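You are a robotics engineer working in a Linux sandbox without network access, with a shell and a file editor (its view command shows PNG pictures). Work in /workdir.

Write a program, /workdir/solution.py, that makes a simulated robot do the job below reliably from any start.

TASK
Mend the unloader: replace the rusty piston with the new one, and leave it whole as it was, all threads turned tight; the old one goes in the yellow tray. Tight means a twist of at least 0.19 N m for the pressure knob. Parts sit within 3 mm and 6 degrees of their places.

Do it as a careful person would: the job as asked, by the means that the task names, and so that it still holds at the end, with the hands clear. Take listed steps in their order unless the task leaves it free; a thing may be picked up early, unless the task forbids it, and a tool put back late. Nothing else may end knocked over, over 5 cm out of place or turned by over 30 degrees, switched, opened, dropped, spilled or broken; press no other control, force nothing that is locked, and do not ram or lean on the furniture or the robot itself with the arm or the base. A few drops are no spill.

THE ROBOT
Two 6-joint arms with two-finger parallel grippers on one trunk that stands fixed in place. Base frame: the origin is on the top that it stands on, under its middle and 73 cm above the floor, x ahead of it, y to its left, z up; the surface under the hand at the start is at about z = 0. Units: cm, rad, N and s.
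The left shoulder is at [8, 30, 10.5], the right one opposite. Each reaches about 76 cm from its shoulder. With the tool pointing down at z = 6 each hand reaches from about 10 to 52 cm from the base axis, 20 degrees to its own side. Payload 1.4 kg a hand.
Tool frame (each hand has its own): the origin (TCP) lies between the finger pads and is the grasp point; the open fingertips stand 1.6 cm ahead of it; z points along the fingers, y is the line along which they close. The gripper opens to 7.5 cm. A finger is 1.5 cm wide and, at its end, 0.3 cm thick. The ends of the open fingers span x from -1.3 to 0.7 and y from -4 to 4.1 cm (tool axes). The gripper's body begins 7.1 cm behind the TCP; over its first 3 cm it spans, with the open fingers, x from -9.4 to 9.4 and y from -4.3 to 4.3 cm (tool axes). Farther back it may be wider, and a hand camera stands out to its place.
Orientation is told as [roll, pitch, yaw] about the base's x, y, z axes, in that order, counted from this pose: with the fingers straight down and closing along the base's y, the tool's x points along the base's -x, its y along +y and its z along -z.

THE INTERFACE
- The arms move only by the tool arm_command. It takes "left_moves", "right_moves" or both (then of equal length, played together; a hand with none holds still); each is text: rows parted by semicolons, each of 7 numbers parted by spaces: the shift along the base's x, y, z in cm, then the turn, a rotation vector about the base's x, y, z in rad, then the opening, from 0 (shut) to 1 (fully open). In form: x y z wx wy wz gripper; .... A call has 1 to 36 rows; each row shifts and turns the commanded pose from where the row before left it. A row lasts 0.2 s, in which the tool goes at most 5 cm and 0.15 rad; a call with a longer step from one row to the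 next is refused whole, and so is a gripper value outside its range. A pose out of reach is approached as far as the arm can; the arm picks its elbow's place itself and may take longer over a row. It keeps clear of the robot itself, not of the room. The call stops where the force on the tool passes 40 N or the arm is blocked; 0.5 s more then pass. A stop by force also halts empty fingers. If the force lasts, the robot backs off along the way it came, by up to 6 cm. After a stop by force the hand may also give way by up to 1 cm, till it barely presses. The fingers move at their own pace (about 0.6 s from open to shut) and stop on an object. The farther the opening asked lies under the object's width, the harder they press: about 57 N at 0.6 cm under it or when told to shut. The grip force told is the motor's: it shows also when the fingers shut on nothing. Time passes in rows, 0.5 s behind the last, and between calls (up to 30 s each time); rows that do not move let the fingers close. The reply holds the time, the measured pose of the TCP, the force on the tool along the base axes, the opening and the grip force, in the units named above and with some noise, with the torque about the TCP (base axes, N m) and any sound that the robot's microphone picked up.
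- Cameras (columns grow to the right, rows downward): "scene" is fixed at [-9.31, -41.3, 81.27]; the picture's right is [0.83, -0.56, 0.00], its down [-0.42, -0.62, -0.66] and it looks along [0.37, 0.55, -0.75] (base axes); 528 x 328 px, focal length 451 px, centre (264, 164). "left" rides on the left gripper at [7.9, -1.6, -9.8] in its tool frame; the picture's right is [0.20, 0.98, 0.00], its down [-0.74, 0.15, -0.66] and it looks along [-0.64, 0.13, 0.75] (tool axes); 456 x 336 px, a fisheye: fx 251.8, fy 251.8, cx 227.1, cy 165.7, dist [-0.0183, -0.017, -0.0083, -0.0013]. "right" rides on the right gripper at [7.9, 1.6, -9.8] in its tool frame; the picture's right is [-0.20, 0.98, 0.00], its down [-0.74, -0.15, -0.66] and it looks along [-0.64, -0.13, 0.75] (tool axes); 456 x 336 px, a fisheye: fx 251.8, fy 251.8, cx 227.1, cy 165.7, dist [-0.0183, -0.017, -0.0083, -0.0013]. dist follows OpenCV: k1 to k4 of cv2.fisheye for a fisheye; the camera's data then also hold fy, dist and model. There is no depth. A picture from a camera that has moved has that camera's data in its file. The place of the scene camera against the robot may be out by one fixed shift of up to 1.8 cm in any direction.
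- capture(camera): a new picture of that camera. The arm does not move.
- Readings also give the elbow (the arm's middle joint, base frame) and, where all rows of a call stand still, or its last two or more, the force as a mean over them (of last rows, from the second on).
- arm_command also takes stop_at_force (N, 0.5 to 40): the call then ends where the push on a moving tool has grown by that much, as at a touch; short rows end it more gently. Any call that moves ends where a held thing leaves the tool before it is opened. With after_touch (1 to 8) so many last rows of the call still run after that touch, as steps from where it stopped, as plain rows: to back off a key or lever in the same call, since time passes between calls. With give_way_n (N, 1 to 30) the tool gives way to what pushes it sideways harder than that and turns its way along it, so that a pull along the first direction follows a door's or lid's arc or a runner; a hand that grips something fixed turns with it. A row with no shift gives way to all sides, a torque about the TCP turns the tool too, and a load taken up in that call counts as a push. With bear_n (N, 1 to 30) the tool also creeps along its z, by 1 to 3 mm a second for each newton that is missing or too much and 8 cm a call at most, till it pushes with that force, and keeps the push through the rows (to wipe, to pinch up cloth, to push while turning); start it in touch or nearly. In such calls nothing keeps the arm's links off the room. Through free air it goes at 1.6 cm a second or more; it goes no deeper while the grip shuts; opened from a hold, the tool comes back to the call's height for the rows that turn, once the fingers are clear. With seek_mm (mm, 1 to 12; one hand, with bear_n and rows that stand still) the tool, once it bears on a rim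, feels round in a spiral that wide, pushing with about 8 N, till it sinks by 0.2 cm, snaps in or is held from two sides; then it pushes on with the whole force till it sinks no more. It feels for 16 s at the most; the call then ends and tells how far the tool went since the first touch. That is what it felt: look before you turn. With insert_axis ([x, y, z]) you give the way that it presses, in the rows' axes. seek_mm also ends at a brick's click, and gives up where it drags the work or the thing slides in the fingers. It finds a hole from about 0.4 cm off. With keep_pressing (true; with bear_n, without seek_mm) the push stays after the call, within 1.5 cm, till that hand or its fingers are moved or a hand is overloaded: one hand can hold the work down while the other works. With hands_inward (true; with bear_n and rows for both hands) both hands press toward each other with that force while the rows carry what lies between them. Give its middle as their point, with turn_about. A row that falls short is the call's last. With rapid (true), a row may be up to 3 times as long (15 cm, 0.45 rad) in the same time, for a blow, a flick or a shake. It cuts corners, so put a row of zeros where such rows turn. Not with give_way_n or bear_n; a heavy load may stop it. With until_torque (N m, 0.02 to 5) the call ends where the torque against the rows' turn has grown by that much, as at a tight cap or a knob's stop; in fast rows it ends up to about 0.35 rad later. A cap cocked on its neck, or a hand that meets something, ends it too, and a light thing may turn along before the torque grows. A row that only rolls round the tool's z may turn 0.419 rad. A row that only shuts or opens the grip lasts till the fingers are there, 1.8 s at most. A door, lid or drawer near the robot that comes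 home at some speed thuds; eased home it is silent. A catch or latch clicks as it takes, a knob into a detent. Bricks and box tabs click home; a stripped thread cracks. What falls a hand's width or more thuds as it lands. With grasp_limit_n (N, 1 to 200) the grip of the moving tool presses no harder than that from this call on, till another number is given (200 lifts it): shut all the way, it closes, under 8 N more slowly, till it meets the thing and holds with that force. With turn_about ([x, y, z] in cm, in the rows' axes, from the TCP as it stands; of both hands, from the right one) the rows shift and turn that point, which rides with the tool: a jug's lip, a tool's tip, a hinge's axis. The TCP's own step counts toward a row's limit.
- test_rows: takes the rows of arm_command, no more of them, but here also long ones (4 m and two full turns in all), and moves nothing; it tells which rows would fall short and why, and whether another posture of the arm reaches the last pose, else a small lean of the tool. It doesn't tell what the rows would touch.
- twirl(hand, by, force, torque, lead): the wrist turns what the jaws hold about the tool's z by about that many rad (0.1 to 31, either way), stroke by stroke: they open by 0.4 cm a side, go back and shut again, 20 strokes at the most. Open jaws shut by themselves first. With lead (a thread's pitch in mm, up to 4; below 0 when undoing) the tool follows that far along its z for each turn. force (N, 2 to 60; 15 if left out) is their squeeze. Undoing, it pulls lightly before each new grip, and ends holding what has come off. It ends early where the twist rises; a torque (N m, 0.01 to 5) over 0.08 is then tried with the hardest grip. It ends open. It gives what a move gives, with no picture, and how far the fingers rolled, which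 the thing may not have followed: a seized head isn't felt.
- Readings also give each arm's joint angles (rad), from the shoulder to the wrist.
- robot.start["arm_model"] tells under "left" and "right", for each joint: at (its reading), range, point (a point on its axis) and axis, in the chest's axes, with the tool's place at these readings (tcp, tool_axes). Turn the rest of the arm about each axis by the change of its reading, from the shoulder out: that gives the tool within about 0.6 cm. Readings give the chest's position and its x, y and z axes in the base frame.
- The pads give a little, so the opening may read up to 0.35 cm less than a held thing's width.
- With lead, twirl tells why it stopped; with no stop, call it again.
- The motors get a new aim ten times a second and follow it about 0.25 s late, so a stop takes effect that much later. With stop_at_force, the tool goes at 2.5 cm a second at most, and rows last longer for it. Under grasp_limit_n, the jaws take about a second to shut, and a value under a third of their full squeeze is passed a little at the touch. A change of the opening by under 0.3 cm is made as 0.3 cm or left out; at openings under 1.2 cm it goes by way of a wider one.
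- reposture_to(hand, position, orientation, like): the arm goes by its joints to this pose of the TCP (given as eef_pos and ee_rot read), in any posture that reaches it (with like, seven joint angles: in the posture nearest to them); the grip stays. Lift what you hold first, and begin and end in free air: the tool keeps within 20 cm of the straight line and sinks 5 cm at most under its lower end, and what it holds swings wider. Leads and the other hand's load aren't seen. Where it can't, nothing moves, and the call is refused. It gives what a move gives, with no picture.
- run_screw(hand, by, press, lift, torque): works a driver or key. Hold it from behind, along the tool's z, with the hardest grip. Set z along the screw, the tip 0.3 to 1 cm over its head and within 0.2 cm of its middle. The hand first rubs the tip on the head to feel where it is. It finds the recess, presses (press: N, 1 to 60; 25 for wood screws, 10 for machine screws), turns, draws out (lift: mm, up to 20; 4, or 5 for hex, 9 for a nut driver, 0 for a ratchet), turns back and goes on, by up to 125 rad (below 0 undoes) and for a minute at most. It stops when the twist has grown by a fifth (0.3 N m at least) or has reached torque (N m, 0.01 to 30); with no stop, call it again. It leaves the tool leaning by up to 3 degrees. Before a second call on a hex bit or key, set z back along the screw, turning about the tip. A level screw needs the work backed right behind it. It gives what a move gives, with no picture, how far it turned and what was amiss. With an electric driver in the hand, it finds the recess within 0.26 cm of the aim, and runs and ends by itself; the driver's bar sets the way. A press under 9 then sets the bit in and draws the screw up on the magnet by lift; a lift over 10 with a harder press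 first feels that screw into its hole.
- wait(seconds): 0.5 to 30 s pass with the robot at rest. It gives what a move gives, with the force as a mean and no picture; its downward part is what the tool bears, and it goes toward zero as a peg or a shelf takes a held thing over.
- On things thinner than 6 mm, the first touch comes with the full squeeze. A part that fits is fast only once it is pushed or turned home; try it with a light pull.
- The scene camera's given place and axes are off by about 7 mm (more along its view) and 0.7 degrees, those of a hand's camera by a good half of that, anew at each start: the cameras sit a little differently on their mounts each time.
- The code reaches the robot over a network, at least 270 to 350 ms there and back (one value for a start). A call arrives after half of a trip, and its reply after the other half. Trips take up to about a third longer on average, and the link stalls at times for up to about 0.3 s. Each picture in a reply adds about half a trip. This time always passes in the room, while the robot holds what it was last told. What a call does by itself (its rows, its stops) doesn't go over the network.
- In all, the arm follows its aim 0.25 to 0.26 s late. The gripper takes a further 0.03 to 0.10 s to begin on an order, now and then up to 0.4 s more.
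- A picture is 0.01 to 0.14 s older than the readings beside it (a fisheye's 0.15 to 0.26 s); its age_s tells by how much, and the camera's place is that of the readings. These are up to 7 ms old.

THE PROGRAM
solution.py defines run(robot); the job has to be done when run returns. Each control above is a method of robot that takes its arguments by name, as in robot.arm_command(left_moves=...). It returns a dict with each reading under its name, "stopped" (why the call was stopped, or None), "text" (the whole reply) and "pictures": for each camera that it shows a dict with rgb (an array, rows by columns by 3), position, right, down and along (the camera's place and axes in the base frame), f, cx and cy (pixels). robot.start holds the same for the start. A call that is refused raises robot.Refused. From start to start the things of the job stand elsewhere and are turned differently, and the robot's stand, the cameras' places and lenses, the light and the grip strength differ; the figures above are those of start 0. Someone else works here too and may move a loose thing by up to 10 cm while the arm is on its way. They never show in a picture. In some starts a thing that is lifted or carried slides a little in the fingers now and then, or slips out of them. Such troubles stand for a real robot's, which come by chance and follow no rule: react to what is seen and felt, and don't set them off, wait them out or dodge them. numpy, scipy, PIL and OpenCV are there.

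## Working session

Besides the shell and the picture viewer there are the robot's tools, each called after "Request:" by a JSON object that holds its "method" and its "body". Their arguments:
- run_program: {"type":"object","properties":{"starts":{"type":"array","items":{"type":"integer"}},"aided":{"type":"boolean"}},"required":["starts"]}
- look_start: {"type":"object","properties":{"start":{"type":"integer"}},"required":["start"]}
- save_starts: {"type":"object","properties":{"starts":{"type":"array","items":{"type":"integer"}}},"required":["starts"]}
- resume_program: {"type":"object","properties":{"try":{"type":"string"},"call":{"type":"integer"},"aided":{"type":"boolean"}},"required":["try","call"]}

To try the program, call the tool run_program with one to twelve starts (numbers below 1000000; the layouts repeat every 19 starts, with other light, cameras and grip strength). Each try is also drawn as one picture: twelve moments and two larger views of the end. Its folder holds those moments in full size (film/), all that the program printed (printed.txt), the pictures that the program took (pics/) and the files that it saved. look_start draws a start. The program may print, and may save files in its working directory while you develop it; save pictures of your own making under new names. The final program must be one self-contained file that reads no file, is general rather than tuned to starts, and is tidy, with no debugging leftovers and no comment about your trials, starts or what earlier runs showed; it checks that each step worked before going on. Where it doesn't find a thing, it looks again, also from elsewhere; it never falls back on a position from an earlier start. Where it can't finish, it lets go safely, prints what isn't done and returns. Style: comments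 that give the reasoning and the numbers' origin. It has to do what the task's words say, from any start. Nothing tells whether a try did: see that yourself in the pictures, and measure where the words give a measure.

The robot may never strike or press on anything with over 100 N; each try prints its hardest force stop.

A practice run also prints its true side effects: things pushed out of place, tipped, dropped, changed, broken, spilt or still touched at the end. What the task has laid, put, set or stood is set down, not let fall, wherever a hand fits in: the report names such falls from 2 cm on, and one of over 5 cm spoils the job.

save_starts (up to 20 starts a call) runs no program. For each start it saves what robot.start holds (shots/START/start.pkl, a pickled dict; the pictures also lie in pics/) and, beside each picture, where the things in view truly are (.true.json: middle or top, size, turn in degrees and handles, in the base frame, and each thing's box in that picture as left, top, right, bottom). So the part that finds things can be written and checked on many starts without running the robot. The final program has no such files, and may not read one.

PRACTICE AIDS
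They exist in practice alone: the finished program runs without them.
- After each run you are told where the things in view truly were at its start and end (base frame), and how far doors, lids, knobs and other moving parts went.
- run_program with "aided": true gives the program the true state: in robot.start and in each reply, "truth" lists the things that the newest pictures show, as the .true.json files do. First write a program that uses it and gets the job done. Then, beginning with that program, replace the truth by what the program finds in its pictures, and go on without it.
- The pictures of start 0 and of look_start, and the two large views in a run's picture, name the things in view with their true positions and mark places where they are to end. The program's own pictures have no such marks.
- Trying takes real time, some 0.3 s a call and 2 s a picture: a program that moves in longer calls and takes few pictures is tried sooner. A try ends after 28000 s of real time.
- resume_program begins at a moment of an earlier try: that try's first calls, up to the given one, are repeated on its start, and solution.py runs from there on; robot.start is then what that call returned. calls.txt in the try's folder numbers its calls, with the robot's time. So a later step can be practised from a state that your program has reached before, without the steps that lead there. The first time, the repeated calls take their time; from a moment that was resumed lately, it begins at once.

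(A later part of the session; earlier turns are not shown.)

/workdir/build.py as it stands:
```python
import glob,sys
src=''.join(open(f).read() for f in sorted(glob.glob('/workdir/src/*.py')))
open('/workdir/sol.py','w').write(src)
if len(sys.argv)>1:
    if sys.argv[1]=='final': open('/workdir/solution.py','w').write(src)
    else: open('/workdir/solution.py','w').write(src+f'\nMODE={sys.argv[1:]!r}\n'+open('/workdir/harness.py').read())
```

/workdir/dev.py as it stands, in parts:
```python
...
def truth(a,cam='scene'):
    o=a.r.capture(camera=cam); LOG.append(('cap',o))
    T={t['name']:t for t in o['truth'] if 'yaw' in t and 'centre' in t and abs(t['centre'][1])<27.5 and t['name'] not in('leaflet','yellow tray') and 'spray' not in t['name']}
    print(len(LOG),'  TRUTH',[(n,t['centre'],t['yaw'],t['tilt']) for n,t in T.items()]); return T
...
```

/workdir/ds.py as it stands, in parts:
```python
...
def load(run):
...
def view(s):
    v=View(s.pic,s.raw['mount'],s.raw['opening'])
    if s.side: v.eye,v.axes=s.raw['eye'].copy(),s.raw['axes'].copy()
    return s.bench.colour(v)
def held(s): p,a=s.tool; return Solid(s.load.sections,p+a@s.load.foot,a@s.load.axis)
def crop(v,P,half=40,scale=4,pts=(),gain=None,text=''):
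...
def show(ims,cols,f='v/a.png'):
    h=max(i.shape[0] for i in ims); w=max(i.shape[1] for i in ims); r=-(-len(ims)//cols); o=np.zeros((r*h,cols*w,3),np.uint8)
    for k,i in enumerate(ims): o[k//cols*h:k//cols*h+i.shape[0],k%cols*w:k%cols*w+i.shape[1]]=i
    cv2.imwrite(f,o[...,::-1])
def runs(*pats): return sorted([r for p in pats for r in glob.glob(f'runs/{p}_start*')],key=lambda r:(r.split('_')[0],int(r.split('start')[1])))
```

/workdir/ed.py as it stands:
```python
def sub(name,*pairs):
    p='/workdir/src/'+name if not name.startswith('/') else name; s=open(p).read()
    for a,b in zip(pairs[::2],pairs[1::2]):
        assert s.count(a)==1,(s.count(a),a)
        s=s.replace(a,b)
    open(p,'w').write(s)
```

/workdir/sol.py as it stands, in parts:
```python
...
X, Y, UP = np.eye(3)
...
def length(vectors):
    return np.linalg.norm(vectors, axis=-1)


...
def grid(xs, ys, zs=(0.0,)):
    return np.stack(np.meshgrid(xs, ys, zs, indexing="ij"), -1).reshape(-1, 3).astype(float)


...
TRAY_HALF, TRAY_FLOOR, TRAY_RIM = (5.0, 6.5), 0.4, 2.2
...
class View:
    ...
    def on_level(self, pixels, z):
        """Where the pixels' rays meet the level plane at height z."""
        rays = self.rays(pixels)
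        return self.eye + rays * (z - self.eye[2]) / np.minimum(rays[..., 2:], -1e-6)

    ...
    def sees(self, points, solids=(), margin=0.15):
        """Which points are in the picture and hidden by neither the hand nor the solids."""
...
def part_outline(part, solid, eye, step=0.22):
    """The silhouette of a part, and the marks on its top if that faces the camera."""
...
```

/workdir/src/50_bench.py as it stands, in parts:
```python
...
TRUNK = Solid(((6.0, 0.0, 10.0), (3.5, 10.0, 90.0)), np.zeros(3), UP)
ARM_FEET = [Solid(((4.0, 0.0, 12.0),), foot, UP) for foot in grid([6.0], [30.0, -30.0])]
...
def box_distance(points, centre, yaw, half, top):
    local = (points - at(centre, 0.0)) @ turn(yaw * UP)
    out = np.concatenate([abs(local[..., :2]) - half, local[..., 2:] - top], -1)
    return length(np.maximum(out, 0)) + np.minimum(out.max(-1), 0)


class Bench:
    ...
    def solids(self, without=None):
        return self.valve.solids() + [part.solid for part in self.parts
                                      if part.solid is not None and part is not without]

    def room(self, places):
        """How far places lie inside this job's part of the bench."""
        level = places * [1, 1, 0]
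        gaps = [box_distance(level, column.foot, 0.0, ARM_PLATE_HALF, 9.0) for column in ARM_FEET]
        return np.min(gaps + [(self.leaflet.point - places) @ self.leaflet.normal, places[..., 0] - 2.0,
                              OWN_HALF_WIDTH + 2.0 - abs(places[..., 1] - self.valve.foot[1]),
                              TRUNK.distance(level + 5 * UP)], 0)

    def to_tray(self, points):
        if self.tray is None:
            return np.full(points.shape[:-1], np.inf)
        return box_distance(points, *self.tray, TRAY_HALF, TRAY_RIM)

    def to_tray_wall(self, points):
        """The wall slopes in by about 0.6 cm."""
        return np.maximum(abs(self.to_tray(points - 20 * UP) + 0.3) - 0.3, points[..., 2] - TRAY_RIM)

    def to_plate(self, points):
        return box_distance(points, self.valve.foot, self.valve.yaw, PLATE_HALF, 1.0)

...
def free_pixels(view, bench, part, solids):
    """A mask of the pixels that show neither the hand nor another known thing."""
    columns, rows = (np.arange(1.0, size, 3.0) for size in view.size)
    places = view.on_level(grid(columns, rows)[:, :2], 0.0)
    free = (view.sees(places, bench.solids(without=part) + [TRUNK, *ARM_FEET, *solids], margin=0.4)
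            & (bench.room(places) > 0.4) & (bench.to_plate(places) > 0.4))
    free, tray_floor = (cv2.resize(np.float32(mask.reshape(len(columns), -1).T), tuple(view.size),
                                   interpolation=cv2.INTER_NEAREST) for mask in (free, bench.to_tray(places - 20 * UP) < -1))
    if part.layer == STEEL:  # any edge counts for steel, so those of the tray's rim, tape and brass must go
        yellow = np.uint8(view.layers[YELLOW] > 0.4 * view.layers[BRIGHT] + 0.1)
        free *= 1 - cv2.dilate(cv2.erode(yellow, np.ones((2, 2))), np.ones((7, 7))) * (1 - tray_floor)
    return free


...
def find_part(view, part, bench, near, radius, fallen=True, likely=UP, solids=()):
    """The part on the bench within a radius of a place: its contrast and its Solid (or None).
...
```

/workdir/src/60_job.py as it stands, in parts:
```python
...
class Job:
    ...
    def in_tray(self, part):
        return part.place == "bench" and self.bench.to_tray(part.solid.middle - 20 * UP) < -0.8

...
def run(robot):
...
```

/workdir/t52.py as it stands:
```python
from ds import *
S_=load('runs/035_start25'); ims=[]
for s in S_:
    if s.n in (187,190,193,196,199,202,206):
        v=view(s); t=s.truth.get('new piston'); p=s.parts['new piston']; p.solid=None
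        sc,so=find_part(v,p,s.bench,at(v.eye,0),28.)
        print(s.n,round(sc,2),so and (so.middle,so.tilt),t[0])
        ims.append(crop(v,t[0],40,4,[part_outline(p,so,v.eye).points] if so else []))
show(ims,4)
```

View /workdir/v/a.png

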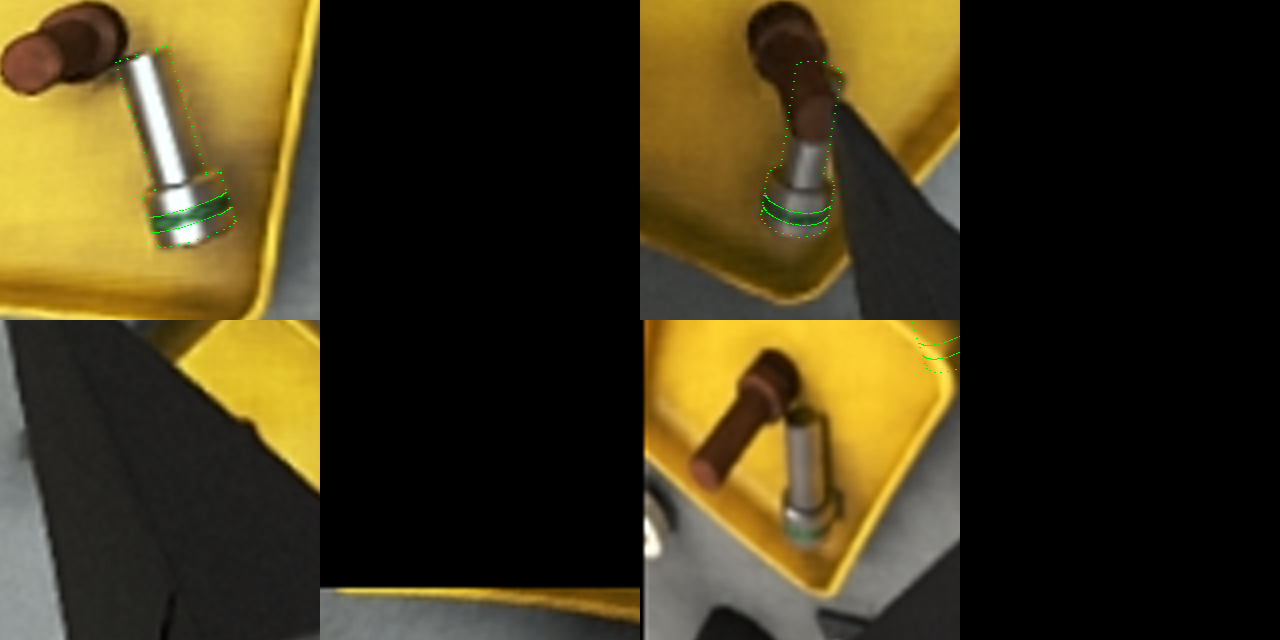

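```bash
cd /workdir; cat > e1.py <<'E'
from ed import sub
sub('50_bench.py','''    places = view.on_level(grid(columns, rows)[:, :2], 0.0)
    free = (view.sees(places, bench.solids(without=part) + [TRUNK, *ARM_FEET, *solids], margin=0.4)
            & (bench.room(places) > 0.4) & (bench.to_plate(places) > 0.4))
    free, tray_floor = (cv2.resize(np.float32(mask.reshape(len(columns), -1).T), tuple(view.size),
                                   interpolation=cv2.INTER_NEAREST) for mask in (free, bench.to_tray(places - 20 * UP) < -1))
''','''    places, over = (view.on_level(grid(columns, rows)[:, :2], z) for z in (0.0, TRAY_RIM))
    free = (view.sees(places, bench.solids(without=part) + [TRUNK, *ARM_FEET, *solids], margin=0.4)
            & (bench.room(places) > 0.4) & (bench.to_plate(places) > 0.4))
    tray_floor = np.maximum(bench.to_tray_side(places), bench.to_tray_side(over)) < -1.0
    free, tray_floor = (cv2.resize(np.float32(mask.reshape(len(columns), -1).T), tuple(view.size),
                                   interpolation=cv2.INTER_NEAREST) for mask in (free, tray_floor))
''','''    def to_tray_wall(self, points):
        """The wall slopes in by about 0.6 cm."""
        return np.maximum(abs(self.to_tray(points - 20 * UP) + 0.3) - 0.3, points[..., 2] - TRAY_RIM)
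''','''    def to_tray_wall(self, points):
        """The wall slopes in by about 0.6 cm."""
        return np.maximum(abs(self.to_tray(points) + 0.3) - 0.3, points[..., 2] - TRAY_RIM)
''','''    def to_tray(self, points):
        if self.tray is None:
            return np.full(points.shape[:-1], np.inf)
        return box_distance(points, *self.tray, TRAY_HALF, TRAY_RIM)
''','''    def to_tray(self, points):
        """How far points lie outside the tray's outline, as seen from above (below 0: inside)."""
        if self.tray is None:
            return np.full(points.shape[:-1], np.inf)
        return box_distance(points, *self.tray, TRAY_HALF, 100.0)
''','bench.to_tray_side(places), bench.to_tray_side(over)','bench.to_tray(places), bench.to_tray(over)')
sub('60_job.py','self.bench.to_tray(part.solid.middle - 20 * UP)','self.bench.to_tray(part.solid.middle)')
E
python e1.py; grep -n "to_tray(" src/*.py; python build.py; python t52.py; cat > t53.py <<'E'
# false positives of the new piston in/near the tray
from ds import *
rng=np.random.default_rng(0); ims=[];sc=[]
for r in runs('021','029','035'):
    D=[]
    for s in load(r):
        if not s.side or s.bench.tray is None: continue
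        t=s.truth.get('new piston')
        if t and s.bench.to_tray(t[0])<4: continue
        if length(s.bench.tray.centre-s.raw['eye'])<28: D.append(s)
    D=[s for s in D if view(s).sees(s.bench.tray.centre[None])[0]]
    for i in rng.permutation(len(D))[:5]:
        s=D[i]; v=view(s); p=s.parts['new piston']
        a=find_part(v,p,s.bench,s.bench.tray.centre,7.,solids=[held(s)] if s.load else []); sc.append(a[0])
        if a[1]: ims.append(crop(v,a[1].middle,36,3,[part_outline(p,a[1],v.eye).points],gain=130/np.median(v.rgb),text=f'{s.run[5:8]}_{s.run[-2:]} #{s.n} {a[0]:.2f} {np.degrees(a[1].tilt):.0f}'))
print(len(sc),np.sort(sc)[-25:]); ims and show(ims[:18],6)
E
timeout 500 python t53.py
```

```text
src/50_bench.py:45:    def to_tray(self, points):
src/50_bench.py:53:        return np.maximum(abs(self.to_tray(points) + 0.3) - 0.3, points[..., 2] - TRAY_RIM)
src/50_bench.py:61:        return level + np.where(self.to_tray(level) < 0, TRAY_FLOOR, 0.0)[..., None] * UP
src/50_bench.py:81:        places = places[(self.to_tray(places) > 1) & (self.to_plate(places) > 1)]
src/50_bench.py:144:    tray_floor = np.maximum(bench.to_tray(places), bench.to_tray(over)) < -1.0
src/55_plan.py:128:    gaps = [bench.room(spots) - 4.5, bench.to_tray(spots) - 3.0, bench.to_plate(spots) - 3.5,
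src/60_job.py:456:        return part.place == "bench" and self.bench.to_tray(part.solid.middle) < -0.8
187 0.76 (array([18.34, -5.37,  0.8 ]), np.float64(1.6599695029889343)) [18.6  -5.57  1.2 ]
190 0.25 None [18.6  -5.57  1.2 ]
193 0.4 (array([18.14, -5.45,  1.17]), np.float64(1.6600366685958439)) [18.6  -5.57  1.2 ]
196 0.25 None [18.6  -5.57  1.2 ]
199 0.25 None [18.6  -5.57  1.2 ]
202 0.25 None [18.6  -5.57  1.2 ]
206 0.36 (array([18.26, -4.5 ,  1.43]), np.float64(1.6599800220969172)) [18.6  -5.57  1.2 ]
105 [0.25 0.25 0.25 0.25 0.25 0.25 0.25 0.25 0.25 0.25 0.25 0.25 0.25 0.25 0.25 0.25 0.25 0.25 0.25 0.25 0.25 0.25 0.25 0.25 0.47]
```

View /workdir/v/a.png

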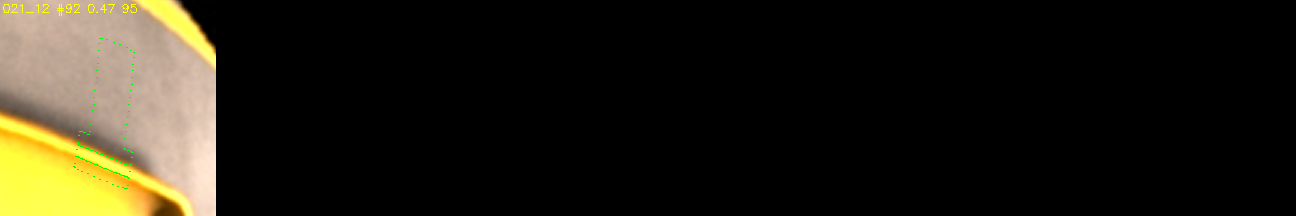

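```bash
cd /workdir; python build.py dev; python -c "import solution"; df -h /workdir | tail -1; du -sh runs
```

```text
/dev/vda        252G  5.0G   77G   7% /
3.3G	runs
```

Request:
{"method": "run_program", "body": {"starts": [59,60,61,62,63,64,65,66,67,68,69,70], "aided": true}}

```text
start 59: the program ran to its end; ended at 555 s after 343 calls; force stops 0; side effects: none; picture: runs/036_start59/film.png
truly, at the start (base frame, cm): new piston middle [19.6, 20.4, 2.2], turned 55.0 degrees; pressure knob middle [34.5, 7.0, 7.4], turned -90.0 degrees; scrap top [24.4, -5.8, 0.4], turned -85.0 degrees; rotor middle [38.5, -31.0, 1.9], turned -90.0 degrees; red spray tip middle [37.9, 36.5, 2.1], turned -90.0 degrees; green spray tip middle [42.3, 36.5, 2.1], turned -90.0 degrees; nozzle cone middle [35.5, -23.0, 3.4], turned -90.0 degrees; black spray tip middle [33.5, 36.5, 2.1], turned -90.0 degrees; gauze filter middle [29.5, -31.0, 1.3], turned -90.0 degrees; white spray tip middle [29.1, 36.5, 2.1], turned -90.0 degrees; nozzle inlet body middle [35.5, -42.0, 2.2], turned -90.0 degrees; yellow spray tip middle [24.7, 36.5, 2.1], turned -90.0 degrees; hour meter middle [23.5, 44.0, 1.3], turned -102.0 degrees; leaflet middle [62.9, -42.0, 13.3], turned -90.0 degrees; control panel middle [37.0, 56.5, 2.3], turned -90.0 degrees; leaflet middle [57.5, 6.8, 13.3], turned -86.0 degrees
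truly, at the end (base frame, cm): pressure knob middle [34.5, 7.0, 7.4], turned 56.0 degrees; rusty piston middle [24.7, -6.2, 2.6], turned -174.0 degrees; scrap top [24.4, -5.8, 0.4], turned -85.0 degrees; yellow spray tip middle [24.7, 36.5, 2.1], turned -90.0 degrees; white spray tip middle [29.1, 36.5, 2.1], turned -90.0 degrees; gauze filter middle [29.5, -31.0, 1.3], turned -90.0 degrees; hour meter middle [23.5, 44.0, 1.3], turned -102.0 degrees; black spray tip middle [33.5, 36.5, 2.1], turned -90.0 degrees; nozzle cone middle [35.5, -23.0, 3.4], turned -90.0 degrees; red spray tip middle [37.9, 36.5, 2.1], turned -90.0 degrees; nozzle inlet body middle [35.5, -42.0, 2.2], turned -90.0 degrees; rotor middle [38.5, -31.0, 1.9], turned -90.0 degrees; pressure gauge middle [23.3, 52.0, 1.4], turned -65.0 degrees; green spray tip middle [42.3, 36.5, 2.1], turned -90.0 degrees; soap knob middle [23.8, 58.9, 0.9], turned -130.0 degrees; control panel middle [37.0, 56.5, 2.3], turned -90.0 degrees
['END', 'cpu 24 t 554.5 calls 343']

start 60: the program ran to its end; ended at 563 s after 348 calls; force stops 0; side effects: none; picture: runs/036_start60/film.png
truly, at the start (base frame, cm): new piston middle [29.6, -9.5, 2.2], turned 134.0 degrees; pressure knob middle [34.5, 2.0, 7.4], turned -90.0 degrees; scrap top [19.3, 7.3, 0.4], turned 152.0 degrees; red spray tip middle [37.9, 31.5, 2.1], turned -90.0 degrees; green spray tip middle [42.3, 31.5, 2.1], turned -90.0 degrees; black spray tip middle [33.5, 31.5, 2.1], turned -90.0 degrees; nozzle cone middle [35.5, -28.0, 3.4], turned -90.0 degrees; rotor middle [38.5, -36.0, 1.9], turned -90.0 degrees; white spray tip middle [29.1, 31.5, 2.1], turned -90.0 degrees; gauze filter middle [29.5, -36.0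, 1.3], turned -90.0 degrees; yellow spray tip middle [24.7, 31.5, 2.1], turned -90.0 degrees; hour meter middle [23.5, 39.0, 1.3], turned -102.0 degrees; nozzle inlet body middle [35.5, -47.0, 2.2], turned -90.0 degrees; control panel middle [37.0, 51.5, 2.3], turned -90.0 degrees; pressure gauge middle [23.3, 47.0, 1.4], turned -65.0 degrees; leaflet middle [52.3, 7.2, 13.3], turned -90.0 degrees
truly, at the end (base frame, cm): pressure knob middle [34.5, 2.0, 7.4], turned 51.0 degrees; rusty piston middle [19.3, 7.8, 2.6], turned -97.0 degrees; scrap top [19.3, 7.3, 0.4], turned 152.0 degrees; yellow spray tip middle [24.7, 31.5, 2.1], turned -90.0 degrees; white spray tip middle [29.1, 31.5, 2.1], turned -90.0 degrees; hour meter middle [23.5, 39.0, 1.3], turned -102.0 degrees; gauze filter middle [29.5, -36.0, 1.3], turned -90.0 degrees; black spray tip middle [33.5, 31.5, 2.1], turned -90.0 degrees; nozzle cone middle [35.5, -28.0, 3.4], turned -90.0 degrees; pressure gauge middle [23.3, 47.0, 1.4], turned -65.0 degrees; red spray tip middle [37.9, 31.5, 2.1], turned -90.0 degrees; rotor middle [38.5, -36.0, 1.9], turned -90.0 degrees; nozzle inlet body middle [35.5, -47.0, 2.2], turned -90.0 degrees; green spray tip middle [42.3, 31.5, 2.1], turned -90.0 degrees; soap knob middle [23.8, 53.9, 0.9], turned -130.0 degrees; control panel middle [37.0, 51.5, 2.3], turned -90.0 degrees
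['END', 'cpu 24 t 562.5 calls 348']

start 61: the program ran to its end; ended at 621 s after 369 calls; force stops 0; side effects: none; picture: runs/036_start61/film.png
truly, at the start (base frame, cm): new piston middle [40.4, 13.9, 2.2], turned -53.0 degrees; pressure knob middle [34.5, -3.0, 7.4], turned -90.0 degrees; scrap top [22.7, -19.6, 0.4], turned -128.0 degrees; red spray tip middle [37.9, 26.5, 2.1], turned -90.0 degrees; green spray tip middle [42.3, 26.5, 2.1], turned -90.0 degrees; nozzle cone middle [35.5, -33.0, 3.4], turned -90.0 degrees; black spray tip middle [33.5, 26.5, 2.1], turned -90.0 degrees; white spray tip middle [29.1, 26.5, 2.1], turned -90.0 degrees; rotor middle [38.5, -41.0, 1.9], turned -90.0 degrees; yellow spray tip middle [24.7, 26.5, 2.1], turned -90.0 degrees; gauze filter middle [29.5, -41.0, 1.3], turned -90.0 degrees; control panel middle [37.0, 46.5, 2.3], turned -90.0 degrees; hour meter middle [23.5, 34.0, 1.3], turned -102.0 degrees; pressure gauge middle [23.3, 42.0, 1.4], turned -65.0 degrees; yellow tray middle [22.7, -19.6, 1.1], turned -128.0 degrees; nozzle inlet body middle [35.5, -52.0, 2.2], turned -90.0 degrees
truly, at the end (base frame, cm): new piston middle [34.5, -3.0, 5.2], turned -125.0 degrees; piston guide middle [34.5, -3.0, 5.9], turned -90.0 degrees; blue spring middle [34.5, -3.0, 8.1], turned -151.0 degrees; pressure knob middle [34.5, -3.0, 7.4], turned 120.0 degrees; rusty piston middle [22.8, -20.0, 2.6], turned -103.0 degrees; scrap top [22.7, -19.6, 0.4], turned -128.0 degrees; hour meter middle [23.5, 34.0, 1.3], turned -102.0 degrees; yellow spray tip middle [24.7, 26.5, 2.1], turned -90.0 degrees; white spray tip middle [29.1, 26.5, 2.1], turned -90.0 degrees; pressure gauge middle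 [23.3, 42.0, 1.4], turned -65.0 degrees; gauze filter middle [29.5, -41.0, 1.3], turned -90.0 degrees; nozzle cone middle [35.5, -33.0, 3.4], turned -90.0 degrees; black spray tip middle [33.5, 26.5, 2.1], turned -90.0 degrees; yellow tray middle [22.7, -19.6, 1.1], turned -128.0 degrees; soap knob middle [23.8, 48.9, 0.9], turned -130.0 degrees; red spray tip middle [37.9, 26.5, 2.1], turned -90.0 degrees
['END', 'cpu 30 t 621.2 calls 369']

start 62: the program ran to its end; ended at 541 s after 325 calls; force stops 0; side effects: none; picture: runs/036_start62/film.png
truly, at the start (base frame, cm): new piston middle [23.0, 24.1, 2.2], turned -2.0 degrees; pressure knob middle [19.5, 12.0, 7.4], turned -90.0 degrees; scrap top [17.2, -4.7, 0.4], turned -97.0 degrees; green spray tip middle [27.3, 41.5, 2.1], turned -90.0 degrees; leaflet middle [47.9, -37.0, 13.3], turned -90.0 degrees; red spray tip middle [22.9, 41.5, 2.1], turned -90.0 degrees; rotor middle [23.5, -26.0, 1.9], turned -90.0 degrees; leaflet middle [38.5, 13.0, 13.3], turned -91.0 degrees; black spray tip middle [18.5, 41.5, 2.1], turned -90.0 degrees; nozzle cone middle [20.5, -18.0, 3.4], turned -90.0 degrees; white spray tip middle [14.1, 41.5, 2.1], turned -90.0 degrees; nozzle inlet body middle [20.5, -37.0, 2.2], turned -90.0 degrees; yellow spray tip middle [9.7, 41.5, 2.1], turned -90.0 degrees; yellow tray middle [17.2, -4.7, 1.1], turned -97.0 degrees; hour meter middle [8.5, 49.0, 1.3], turned -102.0 degrees; control panel middle [22.0, 61.5, 2.3], turned -90.0 degrees
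truly, at the end (base frame, cm): pressure knob middle [19.5, 12.0, 7.4], turned 114.0 degrees; rusty piston middle [17.4, -5.4, 2.6], turned -35.0 degrees; scrap top [17.2, -4.7, 0.4], turned -97.0 degrees; nozzle inlet body middle [20.5, -37.0, 2.2], turned -90.0 degrees; red spray tip middle [22.9, 41.5, 2.1], turned -90.0 degrees; black spray tip middle [18.5, 41.5, 2.1], turned -90.0 degrees; rotor middle [23.5, -26.0, 1.9], turned -90.0 degrees; green spray tip middle [27.3, 41.5, 2.1], turned -90.0 degrees; white spray tip middle [14.1, 41.5, 2.1], turned -90.0 degrees; gauze filter middle [14.5, -26.0, 1.3], turned -90.0 degrees; nozzle cone middle [20.5, -18.0, 3.4], turned -90.0 degrees; leaflet middle [38.5, 13.0, 13.3], turned -91.0 degrees; leaflet middle [47.9, -37.0, 13.3], turned -90.0 degrees; pressure gauge middle [8.3, 57.0, 1.4], turned -65.0 degrees; control panel middle [22.0, 61.5, 2.3], turned -90.0 degrees; yellow tray middle [17.2, -4.7, 1.1], turned -97.0 degrees
['END', 'cpu 24 t 540.9 calls 325']

start 63: the program ran to its end; ended at 610 s after 371 calls; force stops 0; side effects: none; picture: runs/036_start63/film.png
truly, at the start (base frame, cm): new piston middle [19.8, 8.7, 2.2], turned 161.0 degrees; pressure knob middle [29.5, -3.0, 7.4], turned -90.0 degrees; scrap top [15.1, -5.1, 0.4], turned -130.0 degrees; green spray tip middle [37.3, 26.5, 2.1], turned -90.0 degrees; red spray tip middle [32.9, 26.5, 2.1], turned -90.0 degrees; nozzle cone middle [30.5, -33.0, 3.4], turned -90.0 degrees; black spray tip middle [28.5, 26.5, 2.1], turned -90.0 degrees; rotor middle [33.5, -41.0, 1.9], turned -90.0 degrees; white spray tip middle [24.1, 26.5, 2.1], turned -90.0 degrees; control panel middle [32.0, 46.5, 2.3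], turned -90.0 degrees; gauze filter middle [24.5, -41.0, 1.3], turned -90.0 degrees; yellow spray tip middle [19.7, 26.5, 2.1], turned -90.0 degrees; hour meter middle [18.5, 34.0, 1.3], turned -102.0 degrees; leaflet middle [57.9, 46.5, 13.3], turned -90.0 degrees; nozzle inlet body middle [30.5, -52.0, 2.2], turned -90.0 degrees; pressure gauge middle [18.3, 42.0, 1.4], turned -65.0 degrees
truly, at the end (base frame, cm): new piston middle [29.5, -3.0, 5.2], turned 139.0 degrees; pressure knob middle [29.5, -3.0, 7.4], turned 74.0 degrees; rusty piston middle [15.0, -5.2, 2.6], turned -155.0 degrees; scrap top [15.1, -5.1, 0.4], turned -130.0 degrees; hour meter middle [18.5, 34.0, 1.3], turned -102.0 degrees; yellow spray tip middle [19.7, 26.5, 2.1], turned -90.0 degrees; white spray tip middle [24.1, 26.5, 2.1], turned -90.0 degrees; nozzle cone middle [30.5, -33.0, 3.4], turned -90.0 degrees; pressure gauge middle [18.3, 42.0, 1.4], turned -65.0 degrees; black spray tip middle [28.5, 26.5, 2.1], turned -90.0 degrees; gauze filter middle [24.5, -41.0, 1.3], turned -90.0 degrees; red spray tip middle [32.9, 26.5, 2.1], turned -90.0 degrees; rotor middle [33.5, -41.0, 1.9], turned -90.0 degrees; control panel middle [32.0, 46.5, 2.3], turned -90.0 degrees; nozzle inlet body middle [30.5, -52.0, 2.2], turned -90.0 degrees; yellow tray middle [15.1, -5.1, 1.1], turned -130.0 degrees
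['END', 'cpu 25 t 610.3 calls 371']

start 64: the program ran to its end; ended at 546 s after 343 calls; force stops 0; side effects: none; picture: runs/036_start64/film.png
truly, at the start (base frame, cm): new piston middle [28.5, 26.9, 2.2], turned -143.0 degrees; pressure knob middle [29.5, 12.0, 7.4], turned -90.0 degrees; scrap top [38.0, 17.6, 0.4], turned 14.0 degrees; rotor middle [33.5, -26.0, 1.9], turned -90.0 degrees; green spray tip middle [37.3, 41.5, 2.1], turned -90.0 degrees; nozzle inlet body middle [30.5, -37.0, 2.2], turned -90.0 degrees; red spray tip middle [32.9, 41.5, 2.1], turned -90.0 degrees; yellow tray middle [38.0, 17.6, 1.1], turned 14.0 degrees; nozzle cone middle [30.5, -18.0, 3.4], turned -90.0 degrees; black spray tip middle [28.5, 41.5, 2.1], turned -90.0 degrees; gauze filter middle [24.5, -26.0, 1.3], turned -90.0 degrees; leaflet middle [57.9, -37.0, 13.3], turned -90.0 degrees; white spray tip middle [24.1, 41.5, 2.1], turned -90.0 degrees; leaflet middle [56.2, 14.5, 13.3], turned -90.0 degrees; yellow spray tip middle [19.7, 41.5, 2.1], turned -90.0 degrees; hour meter middle [18.5, 49.0, 1.3], turned -102.0 degrees
truly, at the end (base frame, cm): pressure knob middle [29.5, 12.0, 7.4], turned 88.0 degrees; rusty piston middle [39.0, 17.4, 2.6], turned -48.0 degrees; scrap top [38.0, 17.6, 0.4], turned 14.0 degrees; yellow spray tip middle [19.7, 41.5, 2.1], turned -90.0 degrees; white spray tip middle [24.1, 41.5, 2.1], turned -90.0 degrees; gauze filter middle [24.5, -26.0, 1.3], turned -90.0 degrees; black spray tip middle [28.5, 41.5, 2.1], turned -90.0 degrees; nozzle inlet body middle [30.5, -37.0, 2.2], turned -90.0 degrees; red spray tip middle [32.9, 41.5, 2.1], turned -90.0 degrees; rotor middle [33.5, -26.0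, 1.9], turned -90.0 degrees; nozzle cone middle [30.5, -18.0, 3.4], turned -90.0 degrees; hour meter middle [18.5, 49.0, 1.3], turned -102.0 degrees; green spray tip middle [37.3, 41.5, 2.1], turned -90.0 degrees; yellow tray middle [38.0, 17.6, 1.1], turned 14.0 degrees; pressure gauge middle [18.3, 57.0, 1.4], turned -65.0 degrees; control panel middle [32.0, 61.5, 2.3], turned -90.0 degrees
['END', 'cpu 23 t 546.0 calls 343']

start 65: the program ran to its end; ended at 617 s after 395 calls; force stops 0; side effects: none; picture: runs/036_start65/film.png
truly, at the start (base frame, cm): new piston middle [37.0, -9.5, 2.2], turned 72.0 degrees; pressure knob middle [29.5, -3.0, 7.4], turned -90.0 degrees; scrap top [20.1, -16.1, 0.4], turned -68.0 degrees; green spray tip middle [37.3, 26.5, 2.1], turned -90.0 degrees; red spray tip middle [32.9, 26.5, 2.1], turned -90.0 degrees; nozzle cone middle [30.5, -33.0, 3.4], turned -90.0 degrees; black spray tip middle [28.5, 26.5, 2.1], turned -90.0 degrees; rotor middle [33.5, -41.0, 1.9], turned -90.0 degrees; white spray tip middle [24.1, 26.5, 2.1], turned -90.0 degrees; control panel middle [32.0, 46.5, 2.3], turned -90.0 degrees; gauze filter middle [24.5, -41.0, 1.3], turned -90.0 degrees; leaflet middle [57.9, 46.5, 13.3], turned -90.0 degrees; nozzle inlet body middle [30.5, -52.0, 2.2], turned -90.0 degrees; yellow tray middle [20.1, -16.1, 1.1], turned -68.0 degrees; pressure gauge middle [18.3, 42.0, 1.4], turned -65.0 degrees; leaflet middle [57.9, -52.0, 13.3], turned -90.0 degrees
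truly, at the end (base frame, cm): new piston middle [29.5, -3.0, 5.2], turned 76.0 degrees; pressure knob middle [29.5, -3.0, 7.4], turned 100.0 degrees; rusty piston middle [19.9, -16.4, 2.6], turned -90.0 degrees; scrap top [20.1, -16.1, 0.4], turned -68.0 degrees; white spray tip middle [24.1, 26.5, 2.1], turned -90.0 degrees; nozzle cone middle [30.5, -33.0, 3.4], turned -90.0 degrees; gauze filter middle [24.5, -41.0, 1.3], turned -90.0 degrees; rotor middle [33.5, -41.0, 1.9], turned -90.0 degrees; control panel middle [32.0, 46.5, 2.3], turned -90.0 degrees; yellow tray middle [20.1, -16.1, 1.1], turned -68.0 degrees; nozzle inlet body middle [30.5, -52.0, 2.2], turned -90.0 degrees; leaflet middle [57.9, 46.5, 13.3], turned -90.0 degrees; leaflet middle [57.9, -52.0, 13.3], turned -90.0 degrees; leaflet middle [51.1, -3.2, 13.3], turned -87.0 degrees
['END', 'cpu 27 t 616.4 calls 395']

start 66: the program ran to its end; ended at 627 s after 359 calls; force stops 0; side effects: none; picture: runs/036_start66/film.png
truly, at the start (base frame, cm): new piston middle [30.1, 21.5, 2.2], turned -157.0 degrees; pressure knob middle [29.5, 7.0, 7.4], turned -90.0 degrees; scrap top [19.4, -1.7, 0.4], turned -155.0 degrees; rotor middle [33.5, -31.0, 1.9], turned -90.0 degrees; black spray tip middle [28.5, 36.5, 2.1], turned -90.0 degrees; red spray tip middle [32.9, 36.5, 2.1], turned -90.0 degrees; white spray tip middle [24.1, 36.5, 2.1], turned -90.0 degrees; green spray tip middle [37.3, 36.5, 2.1], turned -90.0 degrees; nozzle cone middle [30.5, -23.0, 3.4], turned -90.0 degrees; yellow spray tip middle [19.7, 36.5, 2.1], turned -90.0 degrees; nozzle inlet body middle [30.5, -42.0, 2.2], turned -90.0 degrees; gauze filter middle [24.5, -31.0, 1.3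], turned -90.0 degrees; leaflet middle [57.9, -42.0, 13.3], turned -90.0 degrees; hour meter middle [18.5, 44.0, 1.3], turned -102.0 degrees; pressure gauge middle [18.3, 52.0, 1.4], turned -65.0 degrees; control panel middle [32.0, 56.5, 2.3], turned -90.0 degrees
truly, at the end (base frame, cm): pressure knob middle [29.5, 7.0, 7.4], turned 180.0 degrees; rusty piston middle [19.3, -2.0, 2.6], turned -122.0 degrees; scrap top [19.4, -1.7, 0.4], turned -155.0 degrees; yellow spray tip middle [19.7, 36.5, 2.1], turned -90.0 degrees; white spray tip middle [24.1, 36.5, 2.1], turned -90.0 degrees; gauze filter middle [24.5, -31.0, 1.3], turned -90.0 degrees; black spray tip middle [28.5, 36.5, 2.1], turned -90.0 degrees; red spray tip middle [32.9, 36.5, 2.1], turned -90.0 degrees; hour meter middle [18.5, 44.0, 1.3], turned -102.0 degrees; nozzle cone middle [30.5, -23.0, 3.4], turned -90.0 degrees; rotor middle [33.5, -31.0, 1.9], turned -90.0 degrees; nozzle inlet body middle [30.5, -42.0, 2.2], turned -90.0 degrees; green spray tip middle [37.3, 36.5, 2.1], turned -90.0 degrees; pressure gauge middle [18.3, 52.0, 1.4], turned -65.0 degrees; control panel middle [32.0, 56.5, 2.3], turned -90.0 degrees; yellow tray middle [19.4, -1.7, 1.1], turned -155.0 degrees
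['END', 'cpu 42 t 627.2 calls 359']

start 67: the program ran to its end; ended at 704 s after 660 calls; force stops 0; side effects: none; picture: runs/036_start67/film.png
truly, at the start (base frame, cm): new piston middle [40.1, -10.4, 2.2], turned 129.0 degrees; pressure knob middle [34.5, 2.0, 7.4], turned -90.0 degrees; scrap top [20.7, 13.9, 0.4], turned 5.0 degrees; red spray tip middle [37.9, 31.5, 2.1], turned -90.0 degrees; green spray tip middle [42.3, 31.5, 2.1], turned -90.0 degrees; nozzle cone middle [35.5, -28.0, 3.4], turned -90.0 degrees; black spray tip middle [33.5, 31.5, 2.1], turned -90.0 degrees; rotor middle [38.5, -36.0, 1.9], turned -90.0 degrees; white spray tip middle [29.1, 31.5, 2.1], turned -90.0 degrees; gauze filter middle [29.5, -36.0, 1.3], turned -90.0 degrees; yellow spray tip middle [24.7, 31.5, 2.1], turned -90.0 degrees; nozzle inlet body middle [35.5, -47.0, 2.2], turned -90.0 degrees; hour meter middle [23.5, 39.0, 1.3], turned -102.0 degrees; control panel middle [37.0, 51.5, 2.3], turned -90.0 degrees; pressure gauge middle [23.3, 47.0, 1.4], turned -65.0 degrees; yellow tray middle [20.7, 13.9, 1.1], turned 5.0 degrees
truly, at the end (base frame, cm): new piston middle [43.1, 13.7, 0.8], turned -98.0 degrees; piston guide middle [25.5, -5.4, 1.1], turned -107.0 degrees; blue spring middle [34.5, 13.6, 1.6], turned -75.0 degrees; pressure knob middle [25.4, 3.5, 3.0], turned -51.0 degrees; yellow spray tip middle [24.7, 31.5, 2.1], turned -90.0 degrees; hour meter middle [23.5, 39.0, 1.3], turned -102.0 degrees; black spray tip middle [33.5, 31.5, 2.1], turned -90.0 degrees; green spray tip middle [42.3, 31.5, 2.1], turned -90.0 degrees; red spray tip middle [37.9, 31.5, 2.1], turned -90.0 degrees; leaflet middle [58.1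, -2.6, 13.3], turned -90.0 degrees; yellow tray middle [20.7, 13.9, 1.1], turned 5.0 degrees; control panel middle [37.0, 51.5, 2.3], turned -90.0 degrees; leaflet middle [62.9, 51.5, 13.3], turned -90.0 degrees; nozzle cone middle [35.5, -28.0, 3.4], turned -90.0 degrees
['Stopped: the new piston does not get to the valve. Not done: new piston to the valve, guide to the valve, spring to the valve, knob to the valve.', 'END', 'cpu 108 t 704.3 calls 660']

start 68: the program ran to its end; ended at 566 s after 341 calls; force stops 0; side effects: none; picture: runs/036_start68/film.png
truly, at the start (base frame, cm): new piston middle [10.4, 17.2, 2.2], turned -50.0 degrees; pressure knob middle [24.5, 12.0, 7.4], turned -90.0 degrees; scrap top [20.9, -4.9, 0.4], turned -92.0 degrees; leaflet middle [52.9, -37.0, 13.3], turned -90.0 degrees; rotor middle [28.5, -26.0, 1.9], turned -90.0 degrees; green spray tip middle [32.3, 41.5, 2.1], turned -90.0 degrees; red spray tip middle [27.9, 41.5, 2.1], turned -90.0 degrees; nozzle inlet body middle [25.5, -37.0, 2.2], turned -90.0 degrees; nozzle cone middle [25.5, -18.0, 3.4], turned -90.0 degrees; leaflet middle [48.7, 11.0, 13.3], turned -98.0 degrees; black spray tip middle [23.5, 41.5, 2.1], turned -90.0 degrees; yellow tray middle [20.9, -4.9, 1.1], turned -92.0 degrees; leaflet middle [52.9, 61.5, 13.3], turned -90.0 degrees; control panel middle [27.0, 61.5, 2.3], turned -90.0 degrees; pressure gauge middle [13.3, 57.0, 1.4], turned -65.0 degrees; soap knob middle [13.8, 63.9, 0.9], turned -130.0 degrees
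truly, at the end (base frame, cm): pressure knob middle [24.5, 12.0, 7.4], turned 90.0 degrees; rusty piston middle [21.1, -5.7, 2.6], turned -139.0 degrees; scrap top [20.9, -4.9, 0.4], turned -92.0 degrees; nozzle inlet body middle [25.5, -37.0, 2.2], turned -90.0 degrees; black spray tip middle [23.5, 41.5, 2.1], turned -90.0 degrees; white spray tip middle [19.1, 41.5, 2.1], turned -90.0 degrees; gauze filter middle [19.5, -26.0, 1.3], turned -90.0 degrees; red spray tip middle [27.9, 41.5, 2.1], turned -90.0 degrees; yellow spray tip middle [14.7, 41.5, 2.1], turned -90.0 degrees; rotor middle [28.5, -26.0, 1.9], turned -90.0 degrees; green spray tip middle [32.3, 41.5, 2.1], turned -90.0 degrees; nozzle cone middle [25.5, -18.0, 3.4], turned -90.0 degrees; hour meter middle [13.5, 49.0, 1.3], turned -102.0 degrees; pressure gauge middle [13.3, 57.0, 1.4], turned -65.0 degrees; control panel middle [27.0, 61.5, 2.3], turned -90.0 degrees; yellow tray middle [20.9, -4.9, 1.1], turned -92.0 degrees
['END', 'cpu 24 t 565.6 calls 341']

start 69: the program ran to its end; ended at 581 s after 337 calls; force stops 0; side effects: none; picture: runs/036_start69/film.png
truly, at the start (base frame, cm): new piston middle [29.2, 4.3, 2.2], turned 32.0 degrees; pressure knob middle [34.5, 2.0, 7.4], turned -90.0 degrees; scrap top [26.9, -11.2, 0.4], turned -87.0 degrees; red spray tip middle [37.9, 31.5, 2.1], turned -90.0 degrees; green spray tip middle [42.3, 31.5, 2.1], turned -90.0 degrees; nozzle cone middle [35.5, -28.0, 3.4], turned -90.0 degrees; black spray tip middle [33.5, 31.5, 2.1], turned -90.0 degrees; rotor middle [38.5, -36.0, 1.9], turned -90.0 degrees; white spray tip middle [29.1, 31.5, 2.1], turned -90.0 degrees; gauze filter middle [29.5, -36.0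, 1.3], turned -90.0 degrees; yellow spray tip middle [24.7, 31.5, 2.1], turned -90.0 degrees; nozzle inlet body middle [35.5, -47.0, 2.2], turned -90.0 degrees; hour meter middle [23.5, 39.0, 1.3], turned -102.0 degrees; control panel middle [37.0, 51.5, 2.3], turned -90.0 degrees; yellow tray middle [26.9, -11.2, 1.1], turned -87.0 degrees; pressure gauge middle [23.3, 47.0, 1.4], turned -65.0 degrees
truly, at the end (base frame, cm): pressure knob middle [34.5, 2.0, 7.4], turned 54.0 degrees; rusty piston middle [27.0, -11.6, 2.6], turned -160.0 degrees; scrap top [27.0, -11.2, 0.4], turned -87.0 degrees; yellow spray tip middle [24.7, 31.5, 2.1], turned -90.0 degrees; hour meter middle [23.5, 39.0, 1.3], turned -102.0 degrees; white spray tip middle [29.1, 31.5, 2.1], turned -90.0 degrees; gauze filter middle [29.5, -36.0, 1.3], turned -90.0 degrees; black spray tip middle [33.5, 31.5, 2.1], turned -90.0 degrees; nozzle cone middle [35.5, -28.0, 3.4], turned -90.0 degrees; pressure gauge middle [23.3, 47.0, 1.4], turned -65.0 degrees; red spray tip middle [37.9, 31.5, 2.1], turned -90.0 degrees; rotor middle [38.5, -36.0, 1.9], turned -90.0 degrees; nozzle inlet body middle [35.5, -47.0, 2.2], turned -90.0 degrees; green spray tip middle [42.3, 31.5, 2.1], turned -90.0 degrees; yellow tray middle [27.0, -11.2, 1.1], turned -87.0 degrees; control panel middle [37.0, 51.5, 2.3], turned -90.0 degrees
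['END', 'cpu 33 t 580.4 calls 337']

start 70: the program ran to its end; ended at 592 s after 375 calls; force stops 0; side effects: none; picture: runs/036_start70/film.png
truly, at the start (base frame, cm): new piston middle [25.6, 7.2, 2.2], turned 10.0 degrees; pressure knob middle [29.5, -3.0, 7.4], turned -90.0 degrees; scrap top [26.5, -16.8, 0.4], turned -89.0 degrees; green spray tip middle [37.3, 26.5, 2.1], turned -90.0 degrees; red spray tip middle [32.9, 26.5, 2.1], turned -90.0 degrees; nozzle cone middle [30.5, -33.0, 3.4], turned -90.0 degrees; black spray tip middle [28.5, 26.5, 2.1], turned -90.0 degrees; rotor middle [33.5, -41.0, 1.9], turned -90.0 degrees; white spray tip middle [24.1, 26.5, 2.1], turned -90.0 degrees; control panel middle [32.0, 46.5, 2.3], turned -90.0 degrees; yellow tray middle [26.5, -16.8, 1.1], turned -89.0 degrees; gauze filter middle [24.5, -41.0, 1.3], turned -90.0 degrees; hour meter middle [18.5, 34.0, 1.3], turned -102.0 degrees; leaflet middle [57.9, 46.5, 13.3], turned -90.0 degrees; nozzle inlet body middle [30.5, -52.0, 2.2], turned -90.0 degrees; pressure gauge middle [18.3, 42.0, 1.4], turned -65.0 degrees
truly, at the end (base frame, cm): new piston middle [29.5, -3.0, 5.2], turned -4.0 degrees; pressure knob middle [29.5, -3.0, 7.4], turned 74.0 degrees; rusty piston middle [26.8, -17.3, 2.6], turned -106.0 degrees; scrap top [26.5, -16.8, 0.4], turned -89.0 degrees; nozzle cone middle [30.5, -33.0, 3.4], turned -90.0 degrees; black spray tip middle [28.5, 26.5, 2.1], turned -90.0 degrees; gauze filter middle [24.5, -41.0, 1.3], turned -90.0 degrees; red spray tip middle [32.9, 26.5, 2.1], turned -90.0 degrees; rotor middle [33.5, -41.0, 1.9], turned -90.0 degrees; green spray tip middle [37.3, 26.5, 2.1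], turned -90.0 degrees; control panel middle [32.0, 46.5, 2.3], turned -90.0 degrees; yellow tray middle [26.5, -16.8, 1.1], turned -89.0 degrees; nozzle inlet body middle [30.5, -52.0, 2.2], turned -90.0 degrees; leaflet middle [57.9, 46.5, 13.3], turned -90.0 degrees; leaflet middle [57.9, -52.0, 13.3], turned -90.0 degrees
['END', 'cpu 23 t 592.2 calls 375']
```

```bash
cd /workdir; python anom.py runs/036_start* | grep -v HELD | cut -c1-200 | awk '!/start67/{print} /start67/{print}' | head -120
```

```text
runs/036_start59 wiggles 4 {'take': 8, 'park': 3, 'inse': 4} cpu 24 t 554.5 calls 343
runs/036_start60 wiggles 4 {'take': 8, 'park': 3, 'inse': 4} cpu 24 t 562.5 calls 348
runs/036_start61 wiggles 4 {'take': 9, 'park': 4, 'inse': 5} cpu 30 t 621.2 calls 369
   park left new piston #175  |   PART new piston #187 [-0.02 -0.21 -0.08] tilt 0 believed 0 CHANGED at [17.85  1.98  2.23]
runs/036_start62 wiggles 5 {'take': 8, 'park': 3, 'inse': 4} cpu 24 t 540.9 calls 325
     CAL left 5 of 6 dq
   take_bench new piston #158 |   SLID new piston #168 [-0.02 -0.01  0.9 ]
     INVALVE guide #224 0.39 [0.   0.08 4.8 ]
runs/036_start63 wiggles 4 {'take': 8, 'park': 3, 'inse': 4} cpu 25 t 610.3 calls 371
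     CAL left 5 of 6 dq
runs/036_start64 wiggles 4 {'take': 8, 'park': 3, 'inse': 4} cpu 23 t 546.0 calls 343
runs/036_start65 wiggles 7 {'take': 9, 'park': 3, 'inse': 4} cpu 27 t 616.4 calls 395
     CAL left 5 of 6 dq
   take_valve rusty piston #1 |    #159 t271.5 r n7 [2F[-0.7, -1.0, -0.2] Tz-0.01 op0.0 !! stopped in row 7 (right hand): the held thing left the tool; the commanded pose is now the measured one
   recover rusty piston #159  | > recover rusty piston #159 t271.5
   insert right knob spring # |   VALVEFIX [-0.19  0.35 -0.02]
runs/036_start66 wiggles 4 {'take': 9, 'park': 3, 'inse': 4} cpu 42 t 627.2 calls 359
   take_bench guide #210 t357 |   PART guide #214 [ 0.02  0.06 -0.06] tilt 0 believed 0 CHANGED at [13.44 14.03  1.09]
runs/036_start67 wiggles 0 {'take': 10, 'park': 23, 'inse': 18} cpu 108 t 704.3 calls 660
   park right new piston #182 |    #188 t322.1 r n6 [1F[0.0, 0.2, 1.6] Tz-0.04 op0.0 !! stopped in row 6 (right hand): the held thing left the tool; the commanded pose is now the measured one
   recover new piston #188 t3 | > recover new piston #188 t322.1
   recover new piston #188 t3 |   GRASP new piston None
   take_bench new piston #220 |   SLID new piston #232 [-0.19 -0.02 -0.65]
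   park left new piston #232  |   SLID new piston #517 [0.07 0.01 0.69]
   park left new piston #232  |   GRASP new piston left spin 0.19 pitch 0.7 op 4.4
   recover new piston #537 t5 | > recover new piston #537 t545.0
   park left new piston #559  |   GRASP new piston right spin -1.16 pitch 0.7 op 4.4
   take_bench new piston #580 |    #592 t626.7 r n1 [4F[-0.3, 0.2, 0.6] Tz0.01 op4.4  !! [('right hand out of reach, approached as far as the arm can', "row 1 (row 1: the arm can't take that pose from
   take_bench new piston #580 |    #594 t629.6 r n3 [4F[0.9, 0.7, -1.0] Tz0.0 op1.04  !! [('right hand out of reach, approached as far as the arm can', "row 3 (row 3: the arm can't take that pose from
   park right new piston #595 |    #599 t633.5 r n25 [F[-0.7, -1.1, -1.3] Tz0.03 op1.04  !! [('right hand out of reach, approached as far as the arm can', "row 5 (row 5: the arm can't take that pose f
   park right new piston #602 |    #606 t645.0 r n21 [F[0.5, 1.1, -1.4] Tz-0.04 op1.04  !! [('right hand out of reach, approached as far as the arm can', 'row 1 (row 1: joint 3 at its end (1 is at the
   park right new piston #606 |    #610 t647.9 r n22 [F[-0.3, -0.8, 0.3] Tz-0.01 op1.04  !! [('right hand out of reach, approached as far as the arm can', 'row 1 (row 1: joint 3 at its end (1 is at th
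   park right new piston #610 |    #614 t650.9 r n21 [F[-1.2, -3.7, -4.0] Tz0.02 op1.04  !! [('right hand out of reach, approached as far as the arm can', 'row 1 (row 1: joint 3 at its end (1 is at th
   park right new piston #614 |    #618 t654.0 r n22 [F[0.2, -1.2, -0.7] Tz-0.01 op1.04  !! [('right hand out of reach, approached as far as the arm can', 'row 1 (row 1: joint 3 at its end (1 is at th
   park right new piston #621 |    #625 t668.4 r n22 [F[-0.6, -1.1, 0.1] Tz-0.04 op1.04  !! [('right hand out of reach, approached as far as the arm can', 'row 1 (row 1: joint 3 at its end (1 is at th
   park right new piston #625 |    #629 t671.5 r n23 [F[0.0, -0.4, -0.6] Tz0.02 op1.04  !! [('right hand out of reach, approached as far as the arm can', 'row 1 (row 1: joint 3 at its end (1 is at the
   park right new piston #629 |    #633 t674.7 r n22 [F[-0.4, -0.8, -1.6] Tz-0.03 op1.04  !! [('right hand out of reach, approached as far as the arm can', 'row 1 (row 1: joint 3 at its end (1 is at t
   park right new piston #636 |    #640 t685.2 r n22 [F[-0.4, -1.6, -1.7] Tz0.06 op1.04  !! [('right hand out of reach, approached as far as the arm can', 'row 1 (row 1: joint 3 at its end (1 is at th
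   park right new piston #640 |    #644 t688.5 r n23 [F[1.5, 1.6, 2.1] Tz-0.04 op1.04  !! [('right hand out of reach, approached as far as the arm can', 'row 1 (row 1: joint 3 at its end (1 is at the 
   park right new piston #644 |    #648 t692.2 r n23 [F[0.2, -1.6, -1.1] Tz0.02 op1.04  !! [('right hand out of reach, approached as far as the arm can', 'row 1 (row 1: joint 3 at its end (1 is at the
   park right new piston #648 |    #652 t696.1 r n24 [F[2.1, 4.1, 3.4] Tz-0.02 op1.04  !! [('right hand out of reach, approached as far as the arm can', 'row 1 (row 1: joint 3 at its end (1 is at the 
   park right new piston #648 | Stopped: the new piston does not get to the valve. Not done: new piston to the valve, guide to the valve, spring to the valve, knob to the valve.
   park right new piston #652 |    #656 t699.1 r n18 [F[-0.1, -0.8, -2.5] Tz-0.01 op1.04  !! [('right hand out of reach, approached as far as the arm can', 'row 3 (row 3: joint 3 at its end (1 is at t
   park right new piston #652 |    #660 t704.3 r n27 [F[-0.6, -3.6, -3.6] Tz0.04 op4.36  !! [('right hand out of reach, approached as far as the arm can', 'row 1 (row 1: joint 3 at its end (1 is at th
runs/036_start68 wiggles 4 {'take': 8, 'park': 3, 'inse': 4} cpu 24 t 565.6 calls 341
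     TRAY err [ 0.2  -0.98] 0.23550045014678744
runs/036_start69 wiggles 4 {'take': 8, 'park': 3, 'inse': 4} cpu 33 t 580.4 calls 337
runs/036_start70 wiggles 7 {'take': 8, 'park': 3, 'inse': 4} cpu 23 t 592.2 calls 375
     CAL left 4 of 6 dq
   take_bench new piston #171 |   SLID new piston #186 [ 0.33 -0.03  0.02]
   insert right spring guide  |   SLID spring #269 [-0.06  0.01  1.35]
```

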